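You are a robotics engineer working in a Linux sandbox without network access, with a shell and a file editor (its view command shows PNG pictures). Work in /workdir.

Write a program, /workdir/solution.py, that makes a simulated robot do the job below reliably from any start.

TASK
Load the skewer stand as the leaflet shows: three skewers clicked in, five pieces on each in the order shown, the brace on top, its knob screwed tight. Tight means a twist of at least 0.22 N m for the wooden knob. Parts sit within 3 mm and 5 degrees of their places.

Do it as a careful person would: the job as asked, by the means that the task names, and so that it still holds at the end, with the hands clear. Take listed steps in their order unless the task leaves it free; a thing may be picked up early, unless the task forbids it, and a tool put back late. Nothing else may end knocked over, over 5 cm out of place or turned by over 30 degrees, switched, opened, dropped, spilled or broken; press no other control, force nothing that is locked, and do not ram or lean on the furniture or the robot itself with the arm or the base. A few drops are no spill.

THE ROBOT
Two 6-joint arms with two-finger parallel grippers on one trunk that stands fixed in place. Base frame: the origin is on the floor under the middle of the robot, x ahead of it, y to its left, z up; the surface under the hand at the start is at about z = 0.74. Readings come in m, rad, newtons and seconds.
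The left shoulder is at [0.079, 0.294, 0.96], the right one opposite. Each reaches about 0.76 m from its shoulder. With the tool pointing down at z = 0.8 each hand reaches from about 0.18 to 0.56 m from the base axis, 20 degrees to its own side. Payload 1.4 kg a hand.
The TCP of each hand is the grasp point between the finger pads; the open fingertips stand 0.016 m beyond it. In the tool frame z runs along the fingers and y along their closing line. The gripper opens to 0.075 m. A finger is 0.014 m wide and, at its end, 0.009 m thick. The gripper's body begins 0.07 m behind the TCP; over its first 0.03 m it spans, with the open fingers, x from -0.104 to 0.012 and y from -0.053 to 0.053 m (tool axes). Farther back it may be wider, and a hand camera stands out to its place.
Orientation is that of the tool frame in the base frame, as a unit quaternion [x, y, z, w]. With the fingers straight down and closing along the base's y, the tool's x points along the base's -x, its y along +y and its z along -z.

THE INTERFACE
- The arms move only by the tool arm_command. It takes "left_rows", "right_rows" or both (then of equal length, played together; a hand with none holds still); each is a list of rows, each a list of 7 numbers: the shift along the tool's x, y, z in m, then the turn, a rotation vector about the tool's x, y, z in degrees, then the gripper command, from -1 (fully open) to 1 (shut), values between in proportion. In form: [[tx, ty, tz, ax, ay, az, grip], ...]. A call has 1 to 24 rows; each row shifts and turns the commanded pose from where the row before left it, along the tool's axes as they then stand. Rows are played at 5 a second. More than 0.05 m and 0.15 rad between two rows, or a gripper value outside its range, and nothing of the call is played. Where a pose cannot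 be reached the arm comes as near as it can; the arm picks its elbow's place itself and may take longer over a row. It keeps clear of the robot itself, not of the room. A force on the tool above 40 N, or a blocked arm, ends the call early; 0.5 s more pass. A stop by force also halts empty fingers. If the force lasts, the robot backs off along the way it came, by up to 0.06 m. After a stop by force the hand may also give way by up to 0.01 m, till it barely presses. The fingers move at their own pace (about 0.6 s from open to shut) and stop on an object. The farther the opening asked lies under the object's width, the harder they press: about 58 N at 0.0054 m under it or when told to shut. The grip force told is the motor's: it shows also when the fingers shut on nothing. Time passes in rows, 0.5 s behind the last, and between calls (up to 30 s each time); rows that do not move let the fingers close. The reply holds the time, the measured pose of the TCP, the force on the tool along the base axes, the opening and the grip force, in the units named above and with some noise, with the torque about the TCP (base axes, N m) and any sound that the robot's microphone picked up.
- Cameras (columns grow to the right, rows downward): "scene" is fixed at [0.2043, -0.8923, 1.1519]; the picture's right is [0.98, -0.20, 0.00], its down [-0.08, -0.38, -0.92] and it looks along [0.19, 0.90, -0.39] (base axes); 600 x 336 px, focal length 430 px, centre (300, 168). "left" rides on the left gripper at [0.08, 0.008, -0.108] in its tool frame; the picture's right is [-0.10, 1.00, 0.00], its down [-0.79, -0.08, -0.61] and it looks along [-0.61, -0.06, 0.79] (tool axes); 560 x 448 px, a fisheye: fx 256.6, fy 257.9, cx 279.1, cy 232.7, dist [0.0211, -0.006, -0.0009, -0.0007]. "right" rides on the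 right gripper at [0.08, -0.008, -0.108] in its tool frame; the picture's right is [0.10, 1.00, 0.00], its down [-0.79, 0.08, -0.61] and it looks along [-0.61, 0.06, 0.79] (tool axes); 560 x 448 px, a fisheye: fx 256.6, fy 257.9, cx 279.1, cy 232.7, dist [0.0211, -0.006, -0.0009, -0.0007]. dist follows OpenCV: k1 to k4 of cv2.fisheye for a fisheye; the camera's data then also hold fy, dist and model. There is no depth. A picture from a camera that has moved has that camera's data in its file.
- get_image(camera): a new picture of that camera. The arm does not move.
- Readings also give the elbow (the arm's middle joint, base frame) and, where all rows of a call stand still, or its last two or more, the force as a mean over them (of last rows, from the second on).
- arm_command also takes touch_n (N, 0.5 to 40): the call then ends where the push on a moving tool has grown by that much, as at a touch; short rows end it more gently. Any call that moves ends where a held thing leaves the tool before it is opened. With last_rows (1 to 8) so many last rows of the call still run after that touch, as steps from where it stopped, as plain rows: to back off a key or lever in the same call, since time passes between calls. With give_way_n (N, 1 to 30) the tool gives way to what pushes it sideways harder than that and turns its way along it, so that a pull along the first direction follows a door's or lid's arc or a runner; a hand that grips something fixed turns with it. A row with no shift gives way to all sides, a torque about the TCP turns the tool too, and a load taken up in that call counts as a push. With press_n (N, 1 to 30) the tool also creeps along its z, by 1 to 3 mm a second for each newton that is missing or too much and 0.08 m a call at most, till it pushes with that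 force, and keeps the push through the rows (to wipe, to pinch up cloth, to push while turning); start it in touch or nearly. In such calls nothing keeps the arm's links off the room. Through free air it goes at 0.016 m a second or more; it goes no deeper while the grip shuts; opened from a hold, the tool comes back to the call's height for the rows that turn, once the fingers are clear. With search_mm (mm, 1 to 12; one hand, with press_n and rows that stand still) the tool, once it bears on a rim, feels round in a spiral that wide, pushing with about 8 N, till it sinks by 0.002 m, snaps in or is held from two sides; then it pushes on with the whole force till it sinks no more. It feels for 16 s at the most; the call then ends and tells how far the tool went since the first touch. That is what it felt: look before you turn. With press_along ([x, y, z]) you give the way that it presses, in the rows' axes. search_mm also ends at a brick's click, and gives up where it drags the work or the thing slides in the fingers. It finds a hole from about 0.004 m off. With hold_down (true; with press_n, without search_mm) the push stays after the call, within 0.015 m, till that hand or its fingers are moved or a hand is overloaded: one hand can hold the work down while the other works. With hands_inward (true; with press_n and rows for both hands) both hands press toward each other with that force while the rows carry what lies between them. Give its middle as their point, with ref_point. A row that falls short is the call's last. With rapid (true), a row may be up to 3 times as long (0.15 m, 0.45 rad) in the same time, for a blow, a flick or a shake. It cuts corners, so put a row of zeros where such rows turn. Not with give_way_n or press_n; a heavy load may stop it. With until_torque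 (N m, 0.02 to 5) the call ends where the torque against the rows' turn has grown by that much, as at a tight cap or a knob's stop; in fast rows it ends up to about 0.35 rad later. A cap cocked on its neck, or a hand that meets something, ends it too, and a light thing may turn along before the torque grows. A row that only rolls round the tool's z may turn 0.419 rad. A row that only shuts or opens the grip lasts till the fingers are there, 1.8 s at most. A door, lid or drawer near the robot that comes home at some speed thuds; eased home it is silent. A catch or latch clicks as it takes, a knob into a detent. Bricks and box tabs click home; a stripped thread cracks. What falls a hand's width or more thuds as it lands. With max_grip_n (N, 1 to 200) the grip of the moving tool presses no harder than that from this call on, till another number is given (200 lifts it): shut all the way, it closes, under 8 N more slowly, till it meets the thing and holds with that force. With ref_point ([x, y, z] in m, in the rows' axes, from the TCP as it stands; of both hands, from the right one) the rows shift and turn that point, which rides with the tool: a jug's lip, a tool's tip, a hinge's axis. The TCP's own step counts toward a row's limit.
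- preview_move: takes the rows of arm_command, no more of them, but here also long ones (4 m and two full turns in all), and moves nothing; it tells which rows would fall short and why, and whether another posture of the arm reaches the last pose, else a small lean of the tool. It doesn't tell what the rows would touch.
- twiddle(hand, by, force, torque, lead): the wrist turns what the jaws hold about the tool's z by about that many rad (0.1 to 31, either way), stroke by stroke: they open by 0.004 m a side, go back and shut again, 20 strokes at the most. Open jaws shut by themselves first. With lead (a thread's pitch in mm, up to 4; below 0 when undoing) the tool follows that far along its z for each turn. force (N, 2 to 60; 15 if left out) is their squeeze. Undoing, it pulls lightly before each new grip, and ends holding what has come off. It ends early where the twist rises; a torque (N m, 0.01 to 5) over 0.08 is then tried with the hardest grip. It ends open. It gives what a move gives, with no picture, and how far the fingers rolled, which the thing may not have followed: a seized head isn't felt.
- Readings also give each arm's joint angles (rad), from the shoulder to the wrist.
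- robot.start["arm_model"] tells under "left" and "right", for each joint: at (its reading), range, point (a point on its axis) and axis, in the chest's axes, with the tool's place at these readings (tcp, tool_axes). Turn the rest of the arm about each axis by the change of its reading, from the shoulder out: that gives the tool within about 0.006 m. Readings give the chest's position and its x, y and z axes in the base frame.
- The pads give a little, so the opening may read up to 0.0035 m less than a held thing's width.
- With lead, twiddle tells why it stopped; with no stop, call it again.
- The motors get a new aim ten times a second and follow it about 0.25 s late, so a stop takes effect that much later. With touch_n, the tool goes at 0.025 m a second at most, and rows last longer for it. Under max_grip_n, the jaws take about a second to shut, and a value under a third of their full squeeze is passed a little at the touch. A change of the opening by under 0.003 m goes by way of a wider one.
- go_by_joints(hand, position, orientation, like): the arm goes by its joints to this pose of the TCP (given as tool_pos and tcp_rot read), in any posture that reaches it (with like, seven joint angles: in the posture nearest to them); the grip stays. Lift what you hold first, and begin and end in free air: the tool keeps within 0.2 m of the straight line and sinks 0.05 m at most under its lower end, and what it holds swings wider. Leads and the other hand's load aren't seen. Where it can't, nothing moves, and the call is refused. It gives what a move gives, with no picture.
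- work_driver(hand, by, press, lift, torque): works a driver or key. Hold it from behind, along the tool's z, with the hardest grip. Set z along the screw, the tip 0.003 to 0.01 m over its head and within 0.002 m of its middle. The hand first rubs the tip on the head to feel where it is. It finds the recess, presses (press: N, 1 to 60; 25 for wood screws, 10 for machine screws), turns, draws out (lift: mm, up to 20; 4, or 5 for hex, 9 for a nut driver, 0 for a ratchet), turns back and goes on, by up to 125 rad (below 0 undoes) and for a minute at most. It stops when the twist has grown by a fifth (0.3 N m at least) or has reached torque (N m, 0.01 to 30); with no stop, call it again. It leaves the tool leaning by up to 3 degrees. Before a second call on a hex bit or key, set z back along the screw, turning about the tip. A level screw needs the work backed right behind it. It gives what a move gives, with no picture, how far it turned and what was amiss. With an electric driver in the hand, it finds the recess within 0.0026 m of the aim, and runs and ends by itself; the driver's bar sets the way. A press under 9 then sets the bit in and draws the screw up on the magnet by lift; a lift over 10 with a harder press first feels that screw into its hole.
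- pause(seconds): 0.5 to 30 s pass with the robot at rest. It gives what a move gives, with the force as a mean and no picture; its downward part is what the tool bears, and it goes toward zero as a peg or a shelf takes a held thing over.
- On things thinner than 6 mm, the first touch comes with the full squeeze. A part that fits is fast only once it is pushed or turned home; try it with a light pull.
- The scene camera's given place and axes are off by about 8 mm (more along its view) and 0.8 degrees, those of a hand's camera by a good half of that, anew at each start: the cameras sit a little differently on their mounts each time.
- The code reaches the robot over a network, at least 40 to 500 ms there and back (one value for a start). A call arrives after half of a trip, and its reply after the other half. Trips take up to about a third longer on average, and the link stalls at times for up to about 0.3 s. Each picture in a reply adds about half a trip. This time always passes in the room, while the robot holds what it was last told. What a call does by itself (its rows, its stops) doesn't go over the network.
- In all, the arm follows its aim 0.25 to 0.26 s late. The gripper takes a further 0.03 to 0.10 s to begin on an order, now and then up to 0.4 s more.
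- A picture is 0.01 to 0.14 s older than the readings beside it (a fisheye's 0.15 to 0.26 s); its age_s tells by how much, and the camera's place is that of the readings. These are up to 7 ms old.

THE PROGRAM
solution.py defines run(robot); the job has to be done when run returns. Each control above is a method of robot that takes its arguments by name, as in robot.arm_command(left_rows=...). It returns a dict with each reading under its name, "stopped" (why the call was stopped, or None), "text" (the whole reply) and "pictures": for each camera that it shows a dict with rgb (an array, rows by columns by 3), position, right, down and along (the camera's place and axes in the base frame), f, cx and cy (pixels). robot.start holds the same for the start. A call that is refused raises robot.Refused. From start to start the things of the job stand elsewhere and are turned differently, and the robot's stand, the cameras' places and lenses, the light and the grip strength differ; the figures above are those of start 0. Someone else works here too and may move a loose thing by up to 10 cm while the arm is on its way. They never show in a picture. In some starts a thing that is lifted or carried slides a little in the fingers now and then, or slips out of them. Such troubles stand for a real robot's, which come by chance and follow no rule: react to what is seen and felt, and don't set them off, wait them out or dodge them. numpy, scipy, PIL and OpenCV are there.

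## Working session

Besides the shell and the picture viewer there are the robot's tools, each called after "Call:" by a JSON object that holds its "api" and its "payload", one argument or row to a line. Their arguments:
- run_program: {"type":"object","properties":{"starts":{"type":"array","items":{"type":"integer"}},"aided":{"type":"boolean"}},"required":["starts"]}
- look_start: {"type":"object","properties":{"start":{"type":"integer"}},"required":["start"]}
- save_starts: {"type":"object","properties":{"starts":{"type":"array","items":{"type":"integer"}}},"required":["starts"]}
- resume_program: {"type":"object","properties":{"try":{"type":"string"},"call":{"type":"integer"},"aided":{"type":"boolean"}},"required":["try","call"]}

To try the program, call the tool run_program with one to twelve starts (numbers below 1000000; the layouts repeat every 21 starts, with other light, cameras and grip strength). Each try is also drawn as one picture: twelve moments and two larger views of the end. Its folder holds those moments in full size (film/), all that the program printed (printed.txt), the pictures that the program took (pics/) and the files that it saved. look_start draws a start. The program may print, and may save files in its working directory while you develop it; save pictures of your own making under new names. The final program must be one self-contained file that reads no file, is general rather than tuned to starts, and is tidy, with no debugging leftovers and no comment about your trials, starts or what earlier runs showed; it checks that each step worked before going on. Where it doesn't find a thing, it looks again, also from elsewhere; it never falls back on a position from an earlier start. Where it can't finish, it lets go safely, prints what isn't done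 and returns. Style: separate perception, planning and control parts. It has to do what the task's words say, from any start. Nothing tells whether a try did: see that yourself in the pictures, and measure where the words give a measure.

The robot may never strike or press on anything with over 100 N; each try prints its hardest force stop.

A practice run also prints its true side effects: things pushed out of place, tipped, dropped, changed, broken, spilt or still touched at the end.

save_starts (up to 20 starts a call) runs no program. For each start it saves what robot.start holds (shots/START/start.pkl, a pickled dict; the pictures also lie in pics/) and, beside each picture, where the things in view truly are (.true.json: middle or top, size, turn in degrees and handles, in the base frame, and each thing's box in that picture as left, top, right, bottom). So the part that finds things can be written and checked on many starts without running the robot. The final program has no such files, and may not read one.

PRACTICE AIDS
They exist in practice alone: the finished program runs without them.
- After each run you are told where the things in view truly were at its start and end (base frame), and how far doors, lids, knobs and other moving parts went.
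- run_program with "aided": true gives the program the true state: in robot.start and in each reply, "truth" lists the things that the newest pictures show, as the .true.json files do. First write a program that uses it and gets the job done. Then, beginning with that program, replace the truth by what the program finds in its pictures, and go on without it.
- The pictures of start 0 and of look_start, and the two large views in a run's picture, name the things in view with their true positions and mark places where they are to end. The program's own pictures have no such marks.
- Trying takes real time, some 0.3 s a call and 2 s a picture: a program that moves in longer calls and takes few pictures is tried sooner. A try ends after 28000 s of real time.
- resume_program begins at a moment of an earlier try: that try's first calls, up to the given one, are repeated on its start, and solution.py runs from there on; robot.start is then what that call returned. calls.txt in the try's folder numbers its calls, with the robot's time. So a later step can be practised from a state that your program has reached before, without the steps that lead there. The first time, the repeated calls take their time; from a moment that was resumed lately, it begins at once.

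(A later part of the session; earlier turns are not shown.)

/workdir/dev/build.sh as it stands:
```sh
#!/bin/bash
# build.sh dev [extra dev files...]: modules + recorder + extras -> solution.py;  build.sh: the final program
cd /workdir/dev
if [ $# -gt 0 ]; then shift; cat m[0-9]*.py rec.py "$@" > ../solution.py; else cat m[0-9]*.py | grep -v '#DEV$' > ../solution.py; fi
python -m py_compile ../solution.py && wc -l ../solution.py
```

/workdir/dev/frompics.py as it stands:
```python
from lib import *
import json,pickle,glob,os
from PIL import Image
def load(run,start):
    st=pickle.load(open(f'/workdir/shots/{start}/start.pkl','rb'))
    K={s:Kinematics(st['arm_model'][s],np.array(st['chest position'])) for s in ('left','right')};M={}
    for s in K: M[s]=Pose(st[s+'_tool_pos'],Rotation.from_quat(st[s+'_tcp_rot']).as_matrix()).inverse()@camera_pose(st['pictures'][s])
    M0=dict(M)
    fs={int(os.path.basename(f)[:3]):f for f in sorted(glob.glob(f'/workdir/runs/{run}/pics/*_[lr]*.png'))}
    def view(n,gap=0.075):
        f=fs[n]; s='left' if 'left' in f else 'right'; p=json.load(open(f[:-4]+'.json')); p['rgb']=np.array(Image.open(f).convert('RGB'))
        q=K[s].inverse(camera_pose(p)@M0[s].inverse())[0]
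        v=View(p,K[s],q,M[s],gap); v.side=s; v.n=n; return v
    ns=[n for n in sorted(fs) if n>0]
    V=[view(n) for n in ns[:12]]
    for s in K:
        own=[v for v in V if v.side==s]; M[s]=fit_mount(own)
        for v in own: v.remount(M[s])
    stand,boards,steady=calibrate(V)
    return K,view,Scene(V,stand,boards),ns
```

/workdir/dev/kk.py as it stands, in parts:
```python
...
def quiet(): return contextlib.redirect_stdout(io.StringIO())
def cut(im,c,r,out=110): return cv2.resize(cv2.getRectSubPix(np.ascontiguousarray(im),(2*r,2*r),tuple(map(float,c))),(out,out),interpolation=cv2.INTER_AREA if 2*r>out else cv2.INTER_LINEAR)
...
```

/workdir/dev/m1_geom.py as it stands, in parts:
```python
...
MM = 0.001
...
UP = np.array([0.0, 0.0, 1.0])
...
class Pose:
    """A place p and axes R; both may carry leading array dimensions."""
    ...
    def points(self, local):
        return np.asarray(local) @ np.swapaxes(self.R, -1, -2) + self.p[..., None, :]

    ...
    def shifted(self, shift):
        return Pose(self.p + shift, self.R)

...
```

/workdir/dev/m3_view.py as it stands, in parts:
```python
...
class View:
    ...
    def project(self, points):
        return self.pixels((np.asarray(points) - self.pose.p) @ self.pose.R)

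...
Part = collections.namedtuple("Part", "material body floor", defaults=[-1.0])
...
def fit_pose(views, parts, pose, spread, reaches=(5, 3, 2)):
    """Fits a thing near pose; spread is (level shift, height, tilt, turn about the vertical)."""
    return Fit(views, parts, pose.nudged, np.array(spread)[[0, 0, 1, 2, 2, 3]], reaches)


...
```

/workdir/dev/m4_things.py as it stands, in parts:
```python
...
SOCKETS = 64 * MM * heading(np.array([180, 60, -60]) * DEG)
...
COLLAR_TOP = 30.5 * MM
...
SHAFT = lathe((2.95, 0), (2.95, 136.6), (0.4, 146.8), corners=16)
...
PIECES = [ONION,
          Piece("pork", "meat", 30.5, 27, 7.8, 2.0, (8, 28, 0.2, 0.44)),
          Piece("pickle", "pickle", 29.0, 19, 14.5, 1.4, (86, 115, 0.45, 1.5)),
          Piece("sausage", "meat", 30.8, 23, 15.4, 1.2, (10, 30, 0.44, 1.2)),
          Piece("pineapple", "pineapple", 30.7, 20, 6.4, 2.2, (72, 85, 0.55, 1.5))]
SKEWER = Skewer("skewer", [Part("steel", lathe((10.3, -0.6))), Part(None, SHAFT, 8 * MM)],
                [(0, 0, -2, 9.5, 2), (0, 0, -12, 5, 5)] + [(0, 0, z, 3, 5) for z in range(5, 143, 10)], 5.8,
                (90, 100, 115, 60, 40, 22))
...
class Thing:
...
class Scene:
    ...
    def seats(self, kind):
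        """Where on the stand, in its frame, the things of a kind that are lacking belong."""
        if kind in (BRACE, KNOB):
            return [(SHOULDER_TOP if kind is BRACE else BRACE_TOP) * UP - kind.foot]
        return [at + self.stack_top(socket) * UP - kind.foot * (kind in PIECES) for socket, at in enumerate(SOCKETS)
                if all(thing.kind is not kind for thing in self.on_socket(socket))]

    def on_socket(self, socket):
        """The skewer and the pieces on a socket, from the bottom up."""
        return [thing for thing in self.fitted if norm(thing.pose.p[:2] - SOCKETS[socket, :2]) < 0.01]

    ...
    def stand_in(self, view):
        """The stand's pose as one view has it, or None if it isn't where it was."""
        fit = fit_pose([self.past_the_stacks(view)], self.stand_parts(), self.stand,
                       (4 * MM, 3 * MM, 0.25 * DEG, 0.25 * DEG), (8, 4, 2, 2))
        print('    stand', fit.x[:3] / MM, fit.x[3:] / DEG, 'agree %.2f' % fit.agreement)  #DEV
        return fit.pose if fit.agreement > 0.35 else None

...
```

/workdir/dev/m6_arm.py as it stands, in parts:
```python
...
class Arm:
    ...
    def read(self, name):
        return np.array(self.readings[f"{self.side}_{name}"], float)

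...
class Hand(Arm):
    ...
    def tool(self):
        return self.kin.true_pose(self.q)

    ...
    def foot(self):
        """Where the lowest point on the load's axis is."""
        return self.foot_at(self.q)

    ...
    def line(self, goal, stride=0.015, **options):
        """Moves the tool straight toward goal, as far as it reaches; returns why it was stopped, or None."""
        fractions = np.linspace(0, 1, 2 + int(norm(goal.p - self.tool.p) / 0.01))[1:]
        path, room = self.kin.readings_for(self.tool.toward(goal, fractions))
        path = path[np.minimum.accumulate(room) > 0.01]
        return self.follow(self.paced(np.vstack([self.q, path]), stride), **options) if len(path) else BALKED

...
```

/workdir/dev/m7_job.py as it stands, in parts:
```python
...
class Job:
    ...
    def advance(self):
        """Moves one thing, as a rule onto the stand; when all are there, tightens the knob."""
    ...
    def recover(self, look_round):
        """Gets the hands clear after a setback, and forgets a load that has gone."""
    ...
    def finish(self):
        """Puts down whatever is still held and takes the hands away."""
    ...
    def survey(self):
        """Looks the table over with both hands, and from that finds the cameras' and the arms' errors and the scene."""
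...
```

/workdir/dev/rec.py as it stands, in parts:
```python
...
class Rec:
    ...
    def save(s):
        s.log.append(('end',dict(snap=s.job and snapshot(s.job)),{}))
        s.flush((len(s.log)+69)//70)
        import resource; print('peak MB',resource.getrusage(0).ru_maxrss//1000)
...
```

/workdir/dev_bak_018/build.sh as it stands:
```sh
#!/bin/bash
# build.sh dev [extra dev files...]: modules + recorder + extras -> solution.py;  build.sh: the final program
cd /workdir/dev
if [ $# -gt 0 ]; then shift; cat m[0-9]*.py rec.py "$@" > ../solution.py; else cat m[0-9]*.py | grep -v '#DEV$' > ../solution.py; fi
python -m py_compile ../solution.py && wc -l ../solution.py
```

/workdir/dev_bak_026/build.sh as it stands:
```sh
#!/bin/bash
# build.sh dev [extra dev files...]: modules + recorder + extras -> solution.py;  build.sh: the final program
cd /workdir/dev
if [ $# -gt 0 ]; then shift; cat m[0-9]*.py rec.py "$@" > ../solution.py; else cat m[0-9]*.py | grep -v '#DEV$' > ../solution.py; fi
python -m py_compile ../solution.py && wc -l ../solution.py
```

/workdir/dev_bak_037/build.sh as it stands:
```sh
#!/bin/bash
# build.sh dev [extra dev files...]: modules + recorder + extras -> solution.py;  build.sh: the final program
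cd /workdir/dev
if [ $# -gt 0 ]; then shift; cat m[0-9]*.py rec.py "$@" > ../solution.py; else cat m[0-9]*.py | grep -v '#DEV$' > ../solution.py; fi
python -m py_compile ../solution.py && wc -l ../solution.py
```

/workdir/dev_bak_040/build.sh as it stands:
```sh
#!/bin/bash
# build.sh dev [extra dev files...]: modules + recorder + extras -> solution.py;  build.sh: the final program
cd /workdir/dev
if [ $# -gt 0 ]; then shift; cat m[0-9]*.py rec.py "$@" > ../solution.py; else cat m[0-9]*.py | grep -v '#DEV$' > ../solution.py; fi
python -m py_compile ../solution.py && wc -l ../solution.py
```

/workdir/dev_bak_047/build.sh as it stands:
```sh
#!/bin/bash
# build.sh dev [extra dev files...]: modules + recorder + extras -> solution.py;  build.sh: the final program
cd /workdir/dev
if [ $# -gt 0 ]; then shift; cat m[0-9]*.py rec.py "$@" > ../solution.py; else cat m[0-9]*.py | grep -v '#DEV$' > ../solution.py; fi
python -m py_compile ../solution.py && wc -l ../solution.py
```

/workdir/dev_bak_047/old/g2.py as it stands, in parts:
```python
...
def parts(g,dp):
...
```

View /workdir/v/a.png

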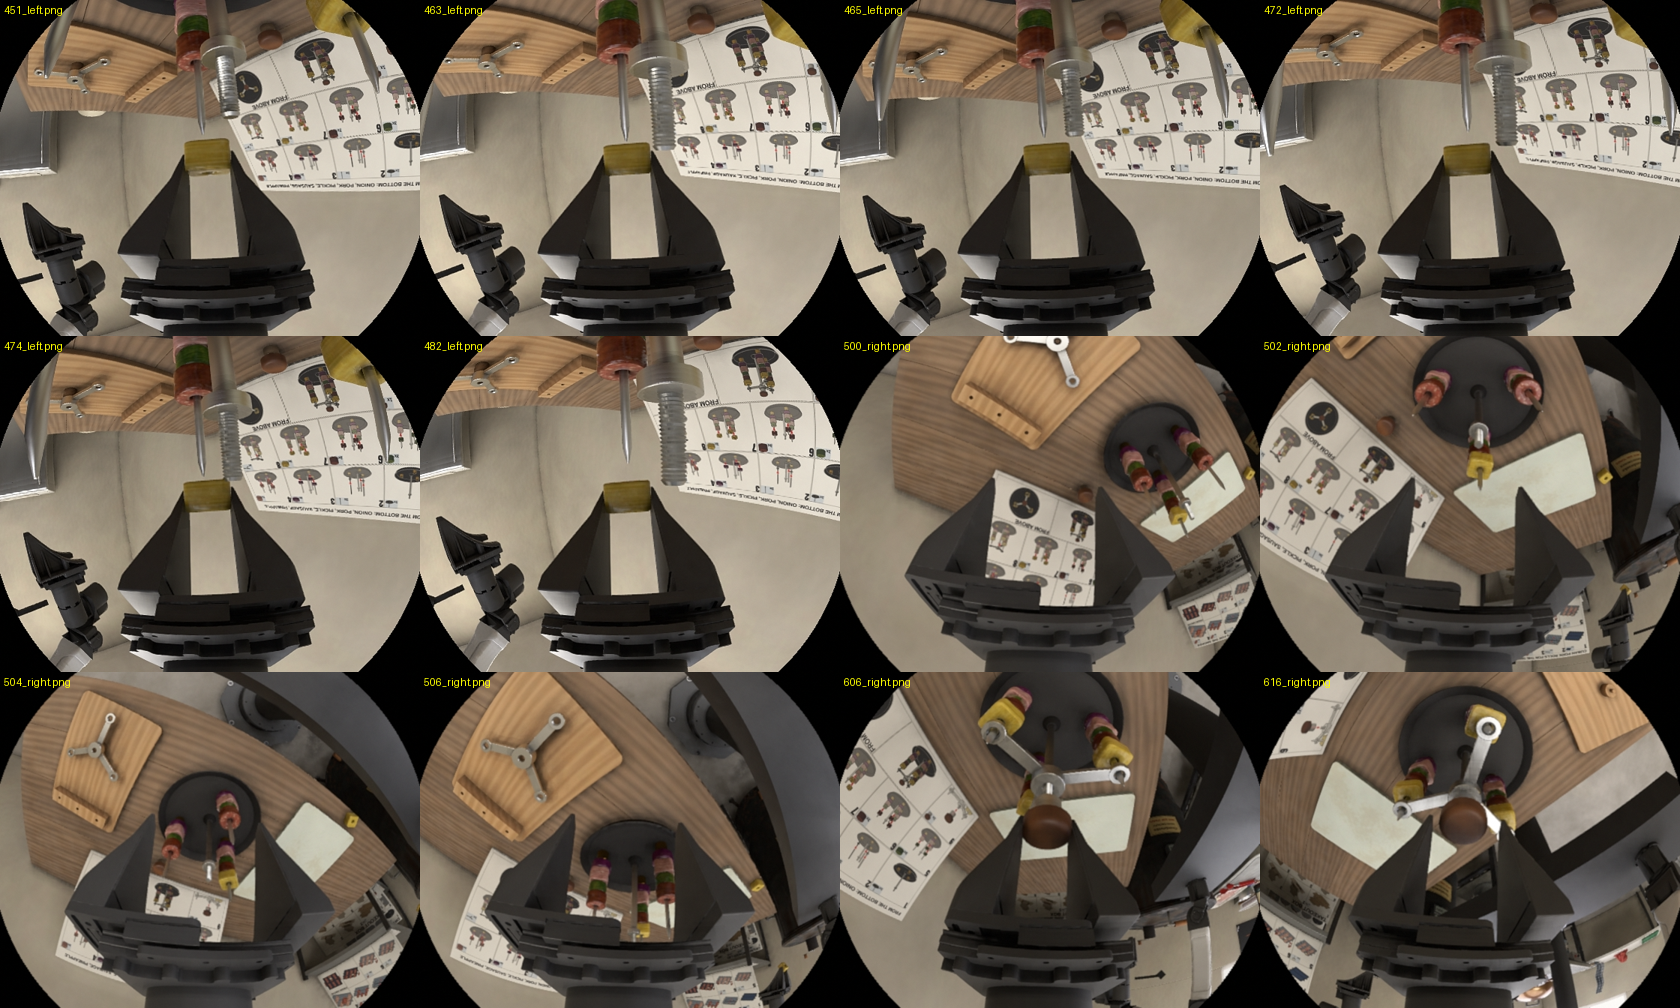

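```bash
cd /workdir/dev; cat > _a.py <<'E'
from frompics import *
from kk import cut
K,view,sc,ns=load('056_start1024',1024)
print(sc.stand.p, sc.stand.points(SOCKETS))
sc.fitted=[Thing(SKEWER,Pose(at+COLLAR_TOP*UP)) for at in SOCKETS]
rows=[]
for n in (107,120,127,133,142,156,178):
    v=view(n); st=sc.stand_in(v) or sc.stand; row=[]
    for at in SOCKETS:
        P=st@Pose(at+COLLAR_TOP*UP); c=v.project(P.p[None]-0.008*UP)[0]
        f=fit_pose([v],SKEWER.parts[:1],P,(1e-5,3*MM,1e-5,1e-5),(4,2)); print(n,at/MM,'dz %.1f agree %.2f'%(f.x[2]/MM,f.agreement))
        row.append(cut(v.image.astype(np.uint8),np.clip(c,0,559),26,200))
    rows.append(np.vstack(row))
Image.fromarray(np.hstack(rows)).save('/workdir/v/a.png')
E
python3 _a.py 2>&1 | grep -v "^    "
```

```text
[ 0.408 -0.115  0.74 ] [[ 0.344 -0.114  0.74 ]
 [ 0.441 -0.061  0.74 ]
 [ 0.439 -0.171  0.74 ]]
107 [-64.   0.   0.] dz 0.0 agree 0.00
107 [32.    55.426  0.   ] dz 0.0 agree 0.00
107 [ 32.    -55.426   0.   ] dz 0.4 agree 0.87
120 [-64.   0.   0.] dz 0.0 agree 0.00
120 [32.    55.426  0.   ] dz 0.0 agree 0.00
120 [ 32.    -55.426   0.   ] dz 0.2 agree 0.87
127 [-64.   0.   0.] dz 0.0 agree 0.00
127 [32.    55.426  0.   ] dz 0.0 agree 0.00
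127 [ 32.    -55.426   0.   ] dz 0.1 agree 0.85
133 [-64.   0.   0.] dz 0.0 agree 0.00
133 [32.    55.426  0.   ] dz 2.3 agree 0.06
133 [ 32.    -55.426   0.   ] dz 0.3 agree 0.89
142 [-64.   0.   0.] dz 0.0 agree 0.00
142 [32.    55.426  0.   ] dz 0.1 agree 0.86
142 [ 32.    -55.426   0.   ] dz 0.1 agree 0.86
156 [-64.   0.   0.] dz -0.1 agree 0.82
156 [32.    55.426  0.   ] dz 0.0 agree 0.83
156 [ 32.    -55.426   0.   ] dz 0.1 agree 0.87
178 [-64.   0.   0.] dz 2.2 agree 0.06
178 [32.    55.426  0.   ] dz -0.1 agree 0.77
178 [ 32.    -55.426   0.   ] dz 1.1 agree 0.38
```

View /workdir/v/a.png

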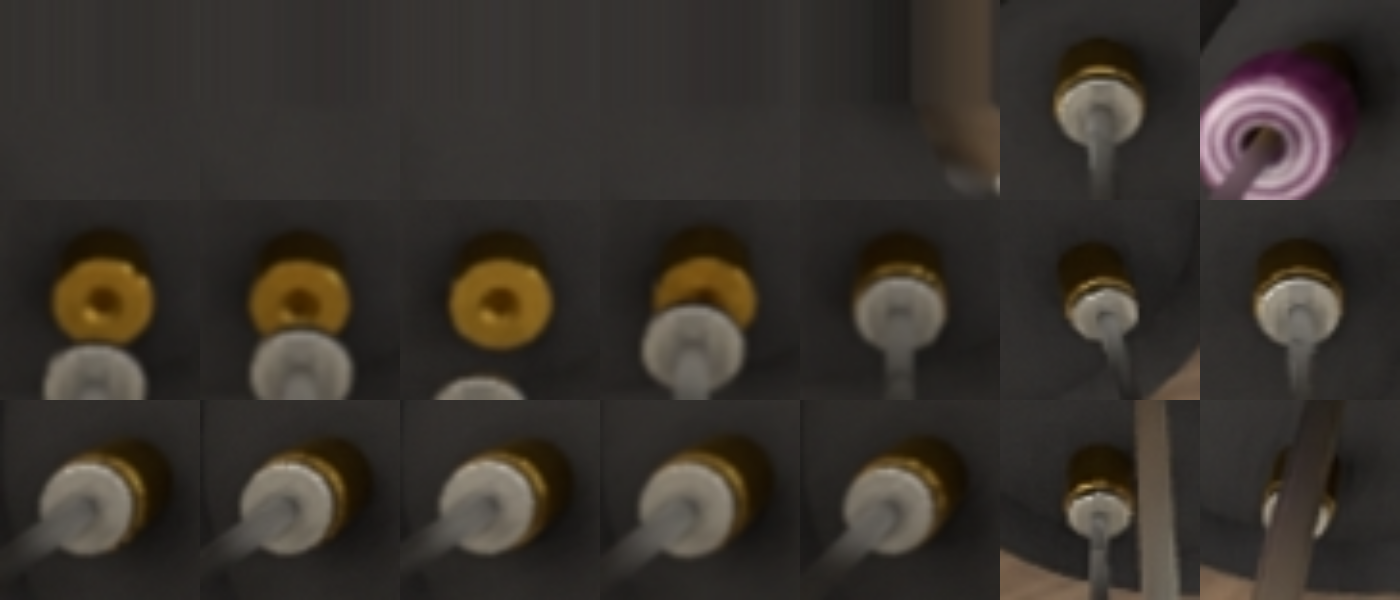

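```bash
cd /workdir/dev; cat > _a.py <<'E'
from frompics import *
from kk import cut,quiet
K,view,sc,ns=load('056_start1024',1024)
sc.fitted=[Thing(SKEWER,Pose(at+COLLAR_TOP*UP)) for at in SOCKETS]
for k in PIECES[:4]:
    sc.fitted+=[Thing(k,Pose(at)) for at in sc.seats(k)]
tiles=[]
for n in (425,431,434,439,446,449,451,463,465,472,474,482,530,533,539,549,551,555,560):
    v=view(n,0.03)
    with quiet(): st=sc.stand_in(v)
    if st is None: print(n,'no stand'); continue
    out=[]
    for i,at in enumerate(SOCKETS):
        P=st@Pose(at+COLLAR_TOP*UP)
        f=fit_pose([v],[Part(None,SHAFT,120*MM)],P,(1*MM,3*MM,1e-5,1e-5),(4,2,2))
        s=sc.on_socket(i)[-1]; g=fit_pose([v],s.kind.parts,st@s.pose,(1.5*MM,3*MM,1e-5,1e-5),(4,2,2))
        out.append('tip %5.1f (%.2f) saus %5.1f (%.2f)'%(f.x[2]/MM,f.agreement,g.x[2]/MM,g.agreement))
    print(n,v.side[0],' | '.join(out))
E
python3 _a.py 2>&1 | grep -v "^    "; grep -n "def fit_pose" -A22 m3_view.py | head -40
```

```text
425 l tip   0.5 (0.82) saus   1.4 (0.49) | tip  -0.5 (0.69) saus   1.0 (0.57) | tip  -1.4 (0.65) saus  -0.6 (0.35)
431 l tip   0.2 (0.77) saus   1.5 (0.58) | tip   0.2 (0.74) saus   1.4 (0.14) | tip  -0.0 (0.31) saus   0.1 (0.28)
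434 no stand
439 no stand
446 l tip   0.0 (0.00) saus   0.0 (0.00) | tip   3.3 (0.84) saus   0.0 (0.00) | tip  -0.0 (0.66) saus   2.4 (0.46)
449 l tip  -0.1 (0.85) saus   0.0 (0.00) | tip  -0.3 (0.87) saus   0.0 (0.00) | tip  -1.9 (0.74) saus   0.4 (0.42)
451 l tip   1.0 (0.35) saus   0.0 (0.00) | tip   2.6 (0.82) saus   0.0 (0.00) | tip  -1.0 (0.58) saus   2.1 (0.33)
463 l tip   0.0 (0.00) saus   0.0 (0.00) | tip   0.0 (0.00) saus   0.0 (0.00) | tip  -1.0 (0.71) saus  -1.6 (0.11)
465 l tip  -0.0 (0.47) saus   0.0 (0.00) | tip   2.6 (0.90) saus   0.0 (0.00) | tip  -1.5 (0.71) saus   3.1 (0.25)
472 l tip  -0.2 (0.11) saus   0.0 (0.00) | tip   0.0 (0.00) saus   0.0 (0.00) | tip  -1.9 (0.72) saus  -0.6 (0.21)
474 l tip   0.6 (0.68) saus   0.0 (0.00) | tip   1.7 (0.91) saus   0.0 (0.00) | tip  -1.9 (0.81) saus  -3.0 (0.09)
482 l tip   0.0 (0.00) saus   0.0 (0.00) | tip   0.0 (0.00) saus   0.0 (0.00) | tip  -3.2 (0.66) saus  -1.0 (0.26)
530 r tip   1.8 (0.89) saus   0.8 (0.59) | tip  -1.1 (0.97) saus  -1.2 (0.13) | tip   0.7 (0.71) saus   2.2 (0.58)
533 r tip  -0.0 (0.74) saus   0.5 (0.53) | tip  -0.0 (0.97) saus  -0.2 (0.06) | tip   0.0 (0.19) saus   1.3 (0.61)
539 r tip   0.2 (0.84) saus   3.9 (0.52) | tip  -2.4 (0.67) saus   0.0 (0.00) | tip   1.4 (0.40) saus  -0.2 (0.06)
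549 l tip  -1.1 (0.02) saus  -0.8 (0.40) | tip   0.0 (0.00) saus   0.0 (0.00) | tip   0.1 (0.65) saus  -0.2 (0.26)
551 l tip  -3.5 (0.32) saus   0.6 (0.11) | tip   0.0 (0.00) saus   0.0 (0.00) | tip  -1.7 (0.48) saus  -0.0 (0.25)
555 l tip   2.5 (0.24) saus  -0.5 (0.27) | tip   0.0 (0.00) saus   0.0 (0.00) | tip  -0.4 (0.60) saus  -0.5 (0.22)
560 l tip  -0.1 (0.54) saus  -0.0 (0.02) | tip   0.0 (0.00) saus   0.0 (0.00) | tip   1.0 (0.72) saus   0.3 (0.23)
291:def fit_pose(views, parts, pose, spread, reaches=(5, 3, 2)):
292-    """Fits a thing near pose; spread is (level shift, height, tilt, turn about the vertical)."""
293-    return Fit(views, parts, pose.nudged, np.array(spread)[[0, 0, 1, 2, 2, 3]], reaches)
294-
295-
296-def track(view, parts, pose, frame, spread, glossy, roughly):
297-    """Refits a thing close to the camera; spread is how far it may have shifted and turned in frame.
298-
299-    Its colour tells roughly where it is across the line of sight. Gloss breaks up colours, so its size, which
300-    tells the distance, is taken from plain edges, and so is the tilt of a glossy thing. The fit's merit
301-    also counts how much of the outline lies where the colour ends.
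302-    """
303-    def place(x):
304-        return frame @ Pose(x[:3], turn(x[3:])) @ frame.inverse() @ pose
305-
306-    coloured, start = parts[:1] + [part for part in parts[1:] if part.material], 0.0
307-    if roughly:
308-        sight = np.r_[unit(pose.p - view.pose.p) @ frame.R, 0, 0, 0]
309-        across = np.eye(6) - np.outer(sight, sight)
310-        start = across @ Fit([view], coloured, lambda x: place(across @ x),
311-                             np.r_[[5 * MM] * 3, [0.1 * DEG] * 2 if glossy else spread[3:5], spread[5]], (10, 4)).x
312-    fit = Fit([view], [part._replace(material=None) for part in parts], place, spread, (4, 3, 2, 2)[roughly:], start)
313-    found = trace(view, fit.pose, coloured, 2)[3]
```

```bash
cd /workdir; grep -l "pop" runs/*/printed.txt; grep -h "heard" runs/*/printed.txt | sed 's/.*heard/heard/' | sed 's/[0-9.]\+/N/g' | sort | uniq -c | sort -rn | head -20
```

```text
runs/010_start0/printed.txt
runs/011_start0/printed.txt
runs/021_start44/printed.txt
runs/041_start438/printed.txt
runs/045_start0/printed.txt
runs/046_start5/printed.txt
runs/047_start511/printed.txt
    286 heard: snap
     28 heard: thud
      8 heard: pop
      2 heard: snap'] z N F [ N  N N] gap N call N
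      2 heard: snap', 'stopped in row N (right hand): the force on the tool changed'] z N F [ N  N -N] gap N call N
      2 heard: pop'] z N F [-N -N -N] gap N call N
      1 heard: thud, thud, thud
      1 heard: thud'] z N F [-N  N -N] gap N call N
      1 heard: thud'] z N F [-N  N  -N] gap N call N
      1 heard: thud'] p [ N -N  N] F [-N -N  N] M [N N N] gap N call N
      1 heard: thud', 'fingers rolled: N', 'strokes: N', 'stopped: the grip shut on nothing'] z N F [ N   N -N] M [N   N N] gap N call N
      1 heard: snap'] z N F [N  N N] gap N call N
      1 heard: snap'] z N F [-N -N N] gap N call N
      1 heard: snap'] z N F [-N -N  N ] gap N call N
      1 heard: snap'] z N F [ N -N  N] gap N call N
      1 heard: snap', 'stopped in row N (right hand): the force on the tool changed'] z N F [-N  N -N] gap N call N
      1 heard: snap', 'stopped in row N (left hand): the force on the tool changed '] z N F [-N  N -N] gap N call N
      1 heard: snap', "stopped in row N (right hand): the force on the tool changed by as much as was asked; the commanded pose now lies on the row's line, as far along as the tool got"] z N F [ N -N  N] gap N call N
```

```bash
cd /workdir; for f in runs/010_start0 runs/011_start0 runs/021_start44 runs/041_start438 runs/045_start0 runs/046_start5 runs/047_start511; do echo == $f; grep -B7 -A4 "pop" $f/printed.txt | cut -c1-170 | head -30; done
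```

```text
== runs/010_start0
  File "<frozen runpy>", line 88, in _run_code
  File "solution.py", line 1358, in run
    try: main(robot)
         ~~~~^^^^^^^
  File "solution.py", line 1368, in main
    rel=job.align(hand,goals.pop(tr.goal),np.array([0,0,-0.015]))
  File "solution.py", line 1288, in align
    self.travel(hand, hover)
    ~~~~~~~~~~~^^^^^^^^^^^^^
  File "solution.py", line 1234, in travel
== runs/011_start0
  stand [-1.17  0.86  1.97] [-0.25  0.23 -0.16] agree 0.84
  miss [  0.45  -1.32 -17.83] low 0.0 cost [0.] axis [-0.   -0.01  1.  ]
  in hand [ 0.2  -0.26 -0.03] [ 0.03 -0.37  0.11] agree 0.54
  stand [-0.82  0.3   1.87] [-0.29  0.17 -0.18] agree 0.83
  miss [  0.71  -1.76 -17.85] low 0.0 cost [0.] axis [-0.   -0.01  1.  ]
release z 139.26137498036096
    ['clock: 59.4', 'heard: snap', 'stopped in row 6 (right hand): the force on the tool changed'] z 137.4 F [ 1.3  1.3 -0.5] gap 4.8 call 40
    ['clock: 60.9', 'heard: pop'] z 140.7 F [-0.2 -0.5 -1.3] gap 4.8 call 41
    ['clock: 62.7'] z 140.9 F [-1.4 -0.1 -0.8] gap 19.6 call 43
0.0405327563716955 1 [ 0.16 -0.06 -0.98]
hover skewer right x [-3.44 -1.22  0.41] [-0.04 -0.06  0.1 ] agree 0.85
None err [ 2.23 -0.37  2.7 ]
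--
  stand [0.22 3.22 1.62] [ 0.28  0.01 -0.31] agree 0.75
  miss [  0.37   3.83 -19.59] low -1.1102230246251565e-16 cost [0.01] axis [ 0.   -0.01  1.  ]
  in hand [-0.14  0.16 -0.  ] [-0.17 -0.29  0.04] agree 0.25
  stand [0.13 3.27 1.57] [ 0.2  -0.02  0.  ] agree 0.77
  miss [  0.61  -0.19 -19.66] low -1.1102230246251565e-16 cost [0.01] axis [ 0.   -0.02  1.  ]
release z 136.81504563991365
    ['clock: 118.8', 'heard: snap', 'stopped in row 6 (right hand): the force on the tool changed'] z 136.4 F [ 0.6  0.3 -0.7] gap 4.7 call 76
    ['clock: 120.3', 'heard: pop'] z 140.3 F [-0.5 -0.3 -1.9] gap 4.7 call 77
    ['clock: 122.3'] z 140.3 F [-0.4 -0.4 -0.1] gap 19.4 call 79
1.3087410121530185 1 [ 0.27 -0.19 -0.95]
hover onion left x [-2.01  1.73  3.19] [0.17 0.   0.02] agree 0.70
None err [-0.6  -1.37 -1.97]
== runs/021_start44
start [0.24 1.39 0.53 0.66 2.06 0.53] [0.24 1.39 0.53 0.66 2.06 0.53]
    > 153 stops so far: 1
    > 153 stopped in row 10 (left hand): the arm was blocked; the commanded pose is now the measured one
9 miss [ -0.38   8.38  58.08 -22.71   2.64   3.31] stopped in row 10 (left hand): the arm was blocked; the commanded pose is now the measured one [-0.7  1.6 -1.2] 
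    > 155 heard: pop
    > 155 stops so far: 1
  back [ -13.29  -52.7   130.37 -132.21  -36.35   25.85]
    > 156 stops so far: 1
    > 157 heard: pop
    > 157 stops so far: 1
10 miss [-18.5   -7.74  48.72 -83.38  65.65 -15.19] None [ 2.8  1.2 -1.9] heard: popheard: pop
    > 159 stops so far: 1
  back [ 38.71   9.3  -45.63  71.79 -43.35   1.85]
    > 160 stops so far: 1
    > 161 stops so far: 1
12 miss [ -20.5    -1.35   38.32 -111.34   76.65  -16.19] None [ 4.5  2.  -1.5] heard: popheard: pop
    > 163 heard: snap
    > 163 stops so far: 2
    > 163 stopped in row 11 (left hand): the arm was blocked; the commanded pose is now the measured one
  back [ 178.71 -141.7    -7.63  111.79 -329.35   34.85]
== runs/041_start438
    stand [-1.92 -1.61  1.88] [-0.11  0.46 -0.1 ] agree 0.74
    miss [-1.83 -0.29] height 12.8 lean 0.8
      aim [-1.83 -0.29] twist 0.0 height 12.8
      aim [-0.2  0.7] twist 0.0 height 12.1
    dipped 1.0 off [1.02 0.29] F [-1.6 -1.1  3. ]
    > 777 heard: snap
    lowered 15.7 of 28.0 off [10.39  0.19] F [ 0.9 -0.2  0.3] gap 3.8
    > 779 heard: pop
    in hand [0.28 0.74 0.38] [ 0.54  0.14 -0.02] agree 0.89
    stand [-1.1  -2.37  2.45] [-0.11  0.45 -0.3 ] agree 0.72
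    miss [-11.55  -4.26] height 12.4 lean 3.3
      aim [ 0.36 -0.96] twist 0.0 height 10.2
== runs/045_start0
      aim [-0.45  0.3 ] twist 0.0 height 6.8
    dipped 0.9 off [ 0.93 -2.71] F [0.2 0.2 1. ]
    > 189 heard: snap
    lowered 13.7 of 28.0 off [ 6.55 -7.81] F [0.1 0.  2.6] gap 4.3
    in hand [-0.24 -4.15  3.08] [-3.39 -5.4   0.06] agree 0.75
    stand [-1.92 -3.17  4.65] [-0.07  0.25 -0.73] agree 0.64
    miss [-0.12  0.51] height -12.7 lean 3.7
    > 193 heard: pop
      aim [5.26 2.43] twist 0.0 height 11.8
      aim [ 2.11 -1.81] twist 0.0 height 7.5
      aim [ 0.47 -0.46] twist 0.0 height 8.6
    in hand [-1.45 -4.12  4.88] [-3.26  0.23 -0.17] agree 0.72
== runs/046_start5
search 232 10 {'skewer': 1, 'onion': 3, 'pork': 3, 'pickle': 3, 'sausage': 3, 'pineapple': 3, 'brace': 1, 'knob': 1}
[232 344s] skewer right [ 285.2  -112.02  773.51] to [ 285.75 -111.21  770.51] cost 0.05 tilt 10 hold 10
    ways ['0: 0.85']
    examine [ 1.84  3.17 -0.42] tilt 0 agree 0.85
    at [ 1.92  1.27 -0.42] [ 0.11 -0.17 -0.03] agree 0.88
    short [-2.43 -0.97 -0.32] [-0.6  0.1 -0.3]
    gap 4.9 held [-0.86  1.06 -1.16]
    > 240 heard: pop
    in hand [ 0.02 -0.9   1.08] [-0.88 -0.   -0.05] agree 0.91
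    stand [1.68 4.2  1.55] [0.29 0.05 0.15] agree 0.80
    miss [1.52 3.9 ] height 41.9 lean 0.9
      aim [-0.06  0.02] twist 0.0 height 7.0
== runs/047_start511
      aim [-2.89 -1.39] twist 0.0 height 10.4
      aim [-1.46  0.4 ] twist 0.0 height 10.0
    > 89 heard: snap
    dipped -8.1 off [ 0.4  -1.11] F [ 0.2 -0.1 10. ]
    in hand [ 9.12 -0.06 15.03] [0.08 0.53 0.03] agree 0.92
    stand [ 2.16 -0.65  1.45] [-0.2   0.04 -0.19] agree 0.67
    miss [1.37 1.29] height -9.5 lean 0.1
    > 93 heard: pop
      aim [0.59 0.16] twist 0.0 height 4.7
    dipped 3.7 off [-1.55 -1.39] F [-0.2  0.1  0.1]
    > 95 heard: snap
    lowered 9.8 of 28.0 off [-2.1   0.73] F [-0.6 -1.   9.7] gap 4.3
```

```bash
cd /workdir/dev; ls ../runs/011_start0 ../runs/011_start0/pics | grep -v json | tr '\n' ' '; cat ../runs/011_start0/printed.txt | grep -n "heard\|hover\|release" | cut -c1-150; cat u.py | head -30
```

```text
../runs/011_start0: calls.txt film.png printed.txt solution.py 2:hover skewer right x [-2.91  0.3   0.27] [-0.01 -0.04  0.16] agree 0.78
15:release z 139.26137498036096
16:    ['clock: 59.4', 'heard: snap', 'stopped in row 6 (right hand): the force on the tool changed'] z 137.4 F [ 1.3  1.3 -0.5] gap 4.8 call 40
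17:    ['clock: 60.9', 'heard: pop'] z 140.7 F [-0.2 -0.5 -1.3] gap 4.8 call 41
20:hover skewer right x [-3.44 -1.22  0.41] [-0.04 -0.06  0.1 ] agree 0.85
33:release z 139.15996074778204
34:    ['clock: 88.5', 'heard: snap'] z 138.1 F [ 1.6  0.8 11.7] gap 4.6 call 59
38:hover skewer right x [-3.03 -1.87  0.57] [-0.   -0.07  0.03] agree 0.79
48:release z 136.81504563991365
49:    ['clock: 118.8', 'heard: snap', 'stopped in row 6 (right hand): the force on the tool changed'] z 136.4 F [ 0.6  0.3 -0.7] gap 4.7 call 76
50:    ['clock: 120.3', 'heard: pop'] z 140.3 F [-0.5 -0.3 -1.9] gap 4.7 call 77
53:hover onion left x [-2.01  1.73  3.19] [0.17 0.   0.02] agree 0.70
63:release z 106.47555101682038
66:    ['clock: 153.7', 'heard: thud'] z 198.6 F [-2.2  1.  -1.3] gap 47.0 call 98
68:hover onion right x [-3.33 -1.24  5.89] [ 0.21 -0.14 -1.25] agree 0.74
81:release z 121.65071835980945
86:hover onion left x [-3.84  3.68  5.  ] [-0.44 -0.2  -0.42] agree 0.60
99:release z 107.75010077385627
100:    ['clock: 220.7', 'heard: snap', 'stopped in row 2 (left hand): the force on the tool changed '] z 201.1 F [-0.1  0.9 -0.4] gap 34.6 call 140
102:    ['clock: 224.4', 'heard: thud'] z 204.1 F [-0.2  1.5 -0.7] gap 47.2 call 144
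104:hover pork left x [-0.35  3.68  2.37] [-0.01 -0.25 -2.22] agree 0.84
114:release z 101.7248821635237
119:hover pork left x [0.43 5.   1.82] [-0.03 -0.28 -0.12] agree 0.79
132:release z 109.79193353073013
137:hover pork right x [-2.04 -0.92  0.19] [ 0.02 -0.09 -0.08] agree 0.84
150:release z 106.68229620534453
import pickle,glob,cv2,numpy as np
def load(n,s=""):
    d=glob.glob('/workdir/runs/%03d_*%s'%(n,'start%s'%s if s!='' else ''))[0]
    return [e for f in sorted(glob.glob(d+'/log*.pkl')) for e in pickle.load(open(f,'rb'))]
def pics(log):
    out=[];st=dict(log[0][2])
    for n,k,r in log[1:]:
        if n=='get_image':
            p=dict(r['pictures'][k['camera']]);p['tag']=k.get('tag');p['side']=k['camera'];p['state']=dict(st);p['truth']=r.get('truth');out.append(p)
        elif 'clock' in r: st.update(r)
    return out
def sheet(ims,name,cols=3,labels=None,scale=1):
    ims=[np.ascontiguousarray(i[...,::-1]) for i in ims]
    if scale!=1: ims=[cv2.resize(i,None,fx=scale,fy=scale,interpolation=cv2.INTER_CUBIC if scale>1 else cv2.INTER_AREA) for i in ims]
    H=max(i.shape[0] for i in ims);W=max(i.shape[1] for i in ims)
    ims=[cv2.copyMakeBorder(i,0,H-i.shape[0],0,W-i.shape[1],0) for i in ims]
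    if labels:
        for i,l in zip(ims,labels): cv2.putText(i,str(l),(3,16),0,0.55,(0,255,255),1,cv2.LINE_AA)
    while len(ims)%cols: ims.append(ims[0]*0)
    cv2.imwrite(f'/workdir/v/{name}.png',np.vstack([np.hstack(ims[i:i+cols]) for i in range(0,len(ims),cols)]))ls: cannot access '../runs/011_start0/pics': No such file or directory
```

```bash
cd /workdir/dev; cat > x_pop.py <<'E'
def main(robot):
    job=Job(robot); job.survey()
    def truth(h,word):
        r=robot.get_image(camera=h.side)
        print('TRUTH',word,[(t.get('name'),t.get('middle') or t.get('top')) for t in r['truth'] if 'skewer' in t['name'] or 'onion' in t['name']])
    let_go=job.let_go
    def pulled(hand):
        truth(hand,'clicked'); hand.heard=''
        for i in range(8):
            hand.line(hand.tool.shifted(1.5*MM*UP),touching=True); print('PULL',i,hand.foot[2]/MM,hand.read('contact_force'),hand.heard)
            if 'pop' in hand.heard: break
        truth(hand,'popped'); hand.heard=''
        let_go(hand); print('HEARD',hand.heard); hand.heard=''
        truth(hand,'released')
    job.let_go=pulled; job.advance(); job.advance()
    job.let_go=let_go
    for _ in range(4):
        try: job.advance()
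        except Setback as s: print('setback',s); job.recover(isinstance(s,Surprise))
    job.finish()
E
./build.sh dev x_pop.py
```

```text
2798 ../solution.py
```

Call:
{"api": "run_program", "payload": {
  "starts": [0],
  "aided": true
}}

```text
start 0: the program ran to its end; ended at 298 s after 162 calls; force stops 0; side effects: none; picture: runs/058_start0/film.png
truly, at the start (base frame, m): skewer stand middle [0.365, -0.12, 0.831], turned -90.0 degrees; three-armed brace middle [0.282, -0.38, 0.773], turned -94.0 degrees; red onion piece middle [0.273, 0.31, 0.749], turned -139.0 degrees; red onion piece middle [0.554, 0.164, 0.754], turned 95.0 degrees; red onion piece middle [0.523, -0.075, 0.749], turned 141.0 degrees; pork cube middle [0.387, 0.277, 0.753], turned -17.0 degrees; pork cube middle [0.504, 0.086, 0.763], turned -90.0 degrees; pork cube middle [0.433, 0.21, 0.763], turned -72.0 degrees; pickle chunk middle [0.332, 0.233, 0.759], turned 105.0 degrees; pickle chunk middle [0.421, 0.028, 0.749], turned 18.0 degrees; pickle chunk middle [0.501, 0.169, 0.759], turned -7.0 degrees; smoked sausage chunk middle [0.532, 0.03, 0.756], turned -173.0 degrees; smoked sausage chunk middle [0.436, 0.083, 0.761], turned 81.0 degrees; smoked sausage chunk middle [0.444, 0.149, 0.761], turned -100.0 degrees; pineapple chunk middle [0.213, 0.287, 0.75], turned 79.0 degrees; pineapple chunk middle [0.469, 0.277, 0.75], turned -141.0 degrees
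truly, at the end (base frame, m): skewer stand middle [0.365, -0.12, 0.831], turned -90.0 degrees; three-armed brace middle [0.282, -0.38, 0.773], turned -94.0 degrees; red onion piece middle [0.301, -0.12, 0.779], turned -81.0 degrees; red onion piece middle [0.397, -0.066, 0.78], turned 22.0 degrees; red onion piece middle [0.398, -0.175, 0.78], turned 37.0 degrees; pork cube middle [0.504, 0.086, 0.763], turned -90.0 degrees; pork cube middle [0.433, 0.21, 0.763], turned -72.0 degrees; pickle chunk middle [0.421, 0.028, 0.749], turned 18.0 degrees; pickle chunk middle [0.501, 0.169, 0.759], turned -7.0 degrees; smoked sausage chunk middle [0.532, 0.03, 0.756], turned -173.0 degrees; smoked sausage chunk middle [0.436, 0.083, 0.761], turned 81.0 degrees; smoked sausage chunk middle [0.444, 0.149, 0.761], turned -100.0 degrees; pineapple chunk middle [0.213, 0.287, 0.75], turned 79.0 degrees; pineapple chunk middle [0.523, 0.264, 0.757], turned 7.0 degrees; steel skewer middle [0.397, -0.065, 0.834], turned -60.0 degrees; steel skewer middle [0.397, -0.175, 0.834], turned -61.0 degrees
0.76
    miss [1.19 0.44] height 11.2 lean 1.3
      aim [1.19 0.44] twist 0.0 height 11.2
      aim [ 1.4  -0.25] twist 0.0 height 11.2
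      aim [-0.5  -1.04] twist 0.0 height 11.6
    dipped 4.8 off [-0.22  1.54] F [-0.1 -0.5 -0.9]
    lowered 83.2 of 86.0 off [-1.07  0.04] F [0.4 0.5 0.6] gap 34.2
    stand [0.33 0.86 2.5 ] [-0.07  0.2  -0.03] agree 0.71
    shows 0.94071376
[119 206s] onion left [263.66 314.44 748.13] to [ 295.71 -115.45  840.5 ] cost 1.55 tilt 25 hold 25
    ways ['1: 0.80', '1: 0.79', '1: 0.78', '1: 0.78', '85: 0.56']
    examine [-0.73 -0.43  0.87] tilt 1 agree 0.80
    at [2.71 0.71 1.12] [ 0.63 -1.04  0.48] agree 0.82
    short [-1.14  3.02 -0.9 ] [-2.7  2.4  7.7]
    gap 34.2 held [-0.63  2.02 -0.63]
    in hand [ 0.34 -0.5   0.68] [-1.29 -1.02  4.01] agree 0.82
    stand [ 1.14 -3.07  2.85] [-0.59 -0.13 -0.02] agree 0.82
    miss [ 0.47 -0.66] height 19.1 lean 1.6
      aim [-0.75 -2.42] twist 0.0 height 8.5
      aim [-0.82 -2.12] twist 0.0 height 8.5
    in hand [ 0.35 -0.79  0.76] [-1.24 -0.78 -2.4 ] agree 0.85
    stand [ 3.11 -2.36  3.83] [-0.72 -0.06  0.2 ] agree 0.83
    miss [ 1.42 -0.91] height 7.4 lean 0.8
      aim [ 1.42 -0.91] twist 0.0 height 7.4
      aim [-0.91  0.54] twist 0.0 height 7.1
    dipped 8.0 off [0.36 0.54] F [-1.6  1.1 -0.3]
    lowered 86.0 of 86.0 off [-1.86 -0.62] F [0.  0.3 0.5] gap 34.2
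    stand [ 0.83 -3.33  4.08] [-0.66 -0.19  0.  ] agree 0.81
    shows 0.96219134
[140 251s] onion left [545.28 170.43 754.91] to [391.3  -59.32 840.5 ] cost 1.55 tilt 16 hold 32
    ways ['19: 0.72', '19: 0.72', '18: 0.73', '75: 0.59', '5: 0.61']
    examine [ 1.13  1.51 -1.2 ] tilt 19 agree 0.72
    at [-1.22 -1.56  0.94] [ 0.46  0.68 -0.62] agree 0.76
    short [ 1.25 -2.59  0.76] [-1.6  0.6  0. ]
    gap 34.5 held [-0.05 -0.83  1.65]
    in hand [-1.41 -0.11 -0.03] [ 0.79  1.83 -2.05] agree 0.84
    stand [-4.48 -2.64  1.93] [-0.08  0.23 -0.22] agree 0.74
    miss [-3.55 -3.06] height 21.7 lean 2.0
      aim [-0.26 -2.27] twist 0.0 height 7.1
    in hand [-0.95 -0.46 -0.7 ] [ 0.05  2.31 -0.44] agree 0.85
    stand [-1.83 -1.73  2.51] [-0.02  0.14  0.3 ] agree 0.74
    miss [ 2.06 -2.08] height 6.7 lean 1.0
      aim [ 2.06 -2.08] twist 0.0 height 6.7
      aim [-0.48  0.16] twist 0.0 height 7.2
    dipped -1.5 off [ 0.75 -0.39] F [-0.6 -0.2  0.1]
    lowered 80.0 of 86.0 off [-0.47 -0.65] F [ 0.6 -0.3  1. ] gap 34.5
    stand [-0.87 -0.98  1.98] [-0.1   0.11  0.15] agree 0.75
    shows 0.9999793
peak MB 393
```

```bash
cd /workdir; grep "TRUTH\|PULL\|HEARD\|heard" runs/058_start0/printed.txt | cut -c1-330
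```

```text
    > 39 heard: snap
TRUTH clicked [('skewer stand', None), ('red onion piece', None), ('red onion piece', None), ('red onion piece', None)]
PULL 0 754.563491585606 [-1.3 -0.8 -4.5] 
PULL 1 754.563491585606 [-0.8  0.1 -5.4] 
PULL 2 755.0531944049123 [ 0.2 -0.7 -4.6] 
PULL 3 755.0467223155734 [-0.3 -0.9 -6.8] 
    > 45 heard: pop
PULL 4 756.9876802708084 [ 0.1  0.  -0.9] heard: pop
TRUTH popped [('skewer stand', None), ('red onion piece', None), ('red onion piece', None), ('red onion piece', None)]
HEARD 
TRUTH released [('skewer stand', None), ('red onion piece', None), ('red onion piece', None), ('red onion piece', None)]
    > 69 heard: snap
TRUTH clicked [('skewer stand', None), ('red onion piece', None), ('red onion piece', None), ('red onion piece', None)]
PULL 0 755.3853485583962 [-0.2  0.2 -1.8] 
PULL 1 755.3853485583962 [ 0.3  0.3 -2.6] 
PULL 2 755.3853485583962 [-0.5 -0.7 -5.6] 
PULL 3 755.6211131990914 [-0.7  0.  -6.4] 
    > 75 heard: pop
PULL 4 758.8913750884698 [ 0.   0.2 -0.9] heard: pop
TRUTH popped [('skewer stand', None), ('red onion piece', None), ('red onion piece', None), ('red onion piece', None)]
HEARD 
TRUTH released [('skewer stand', None), ('red onion piece', None), ('red onion piece', None), ('red onion piece', None)]
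    > 96 heard: snap
```

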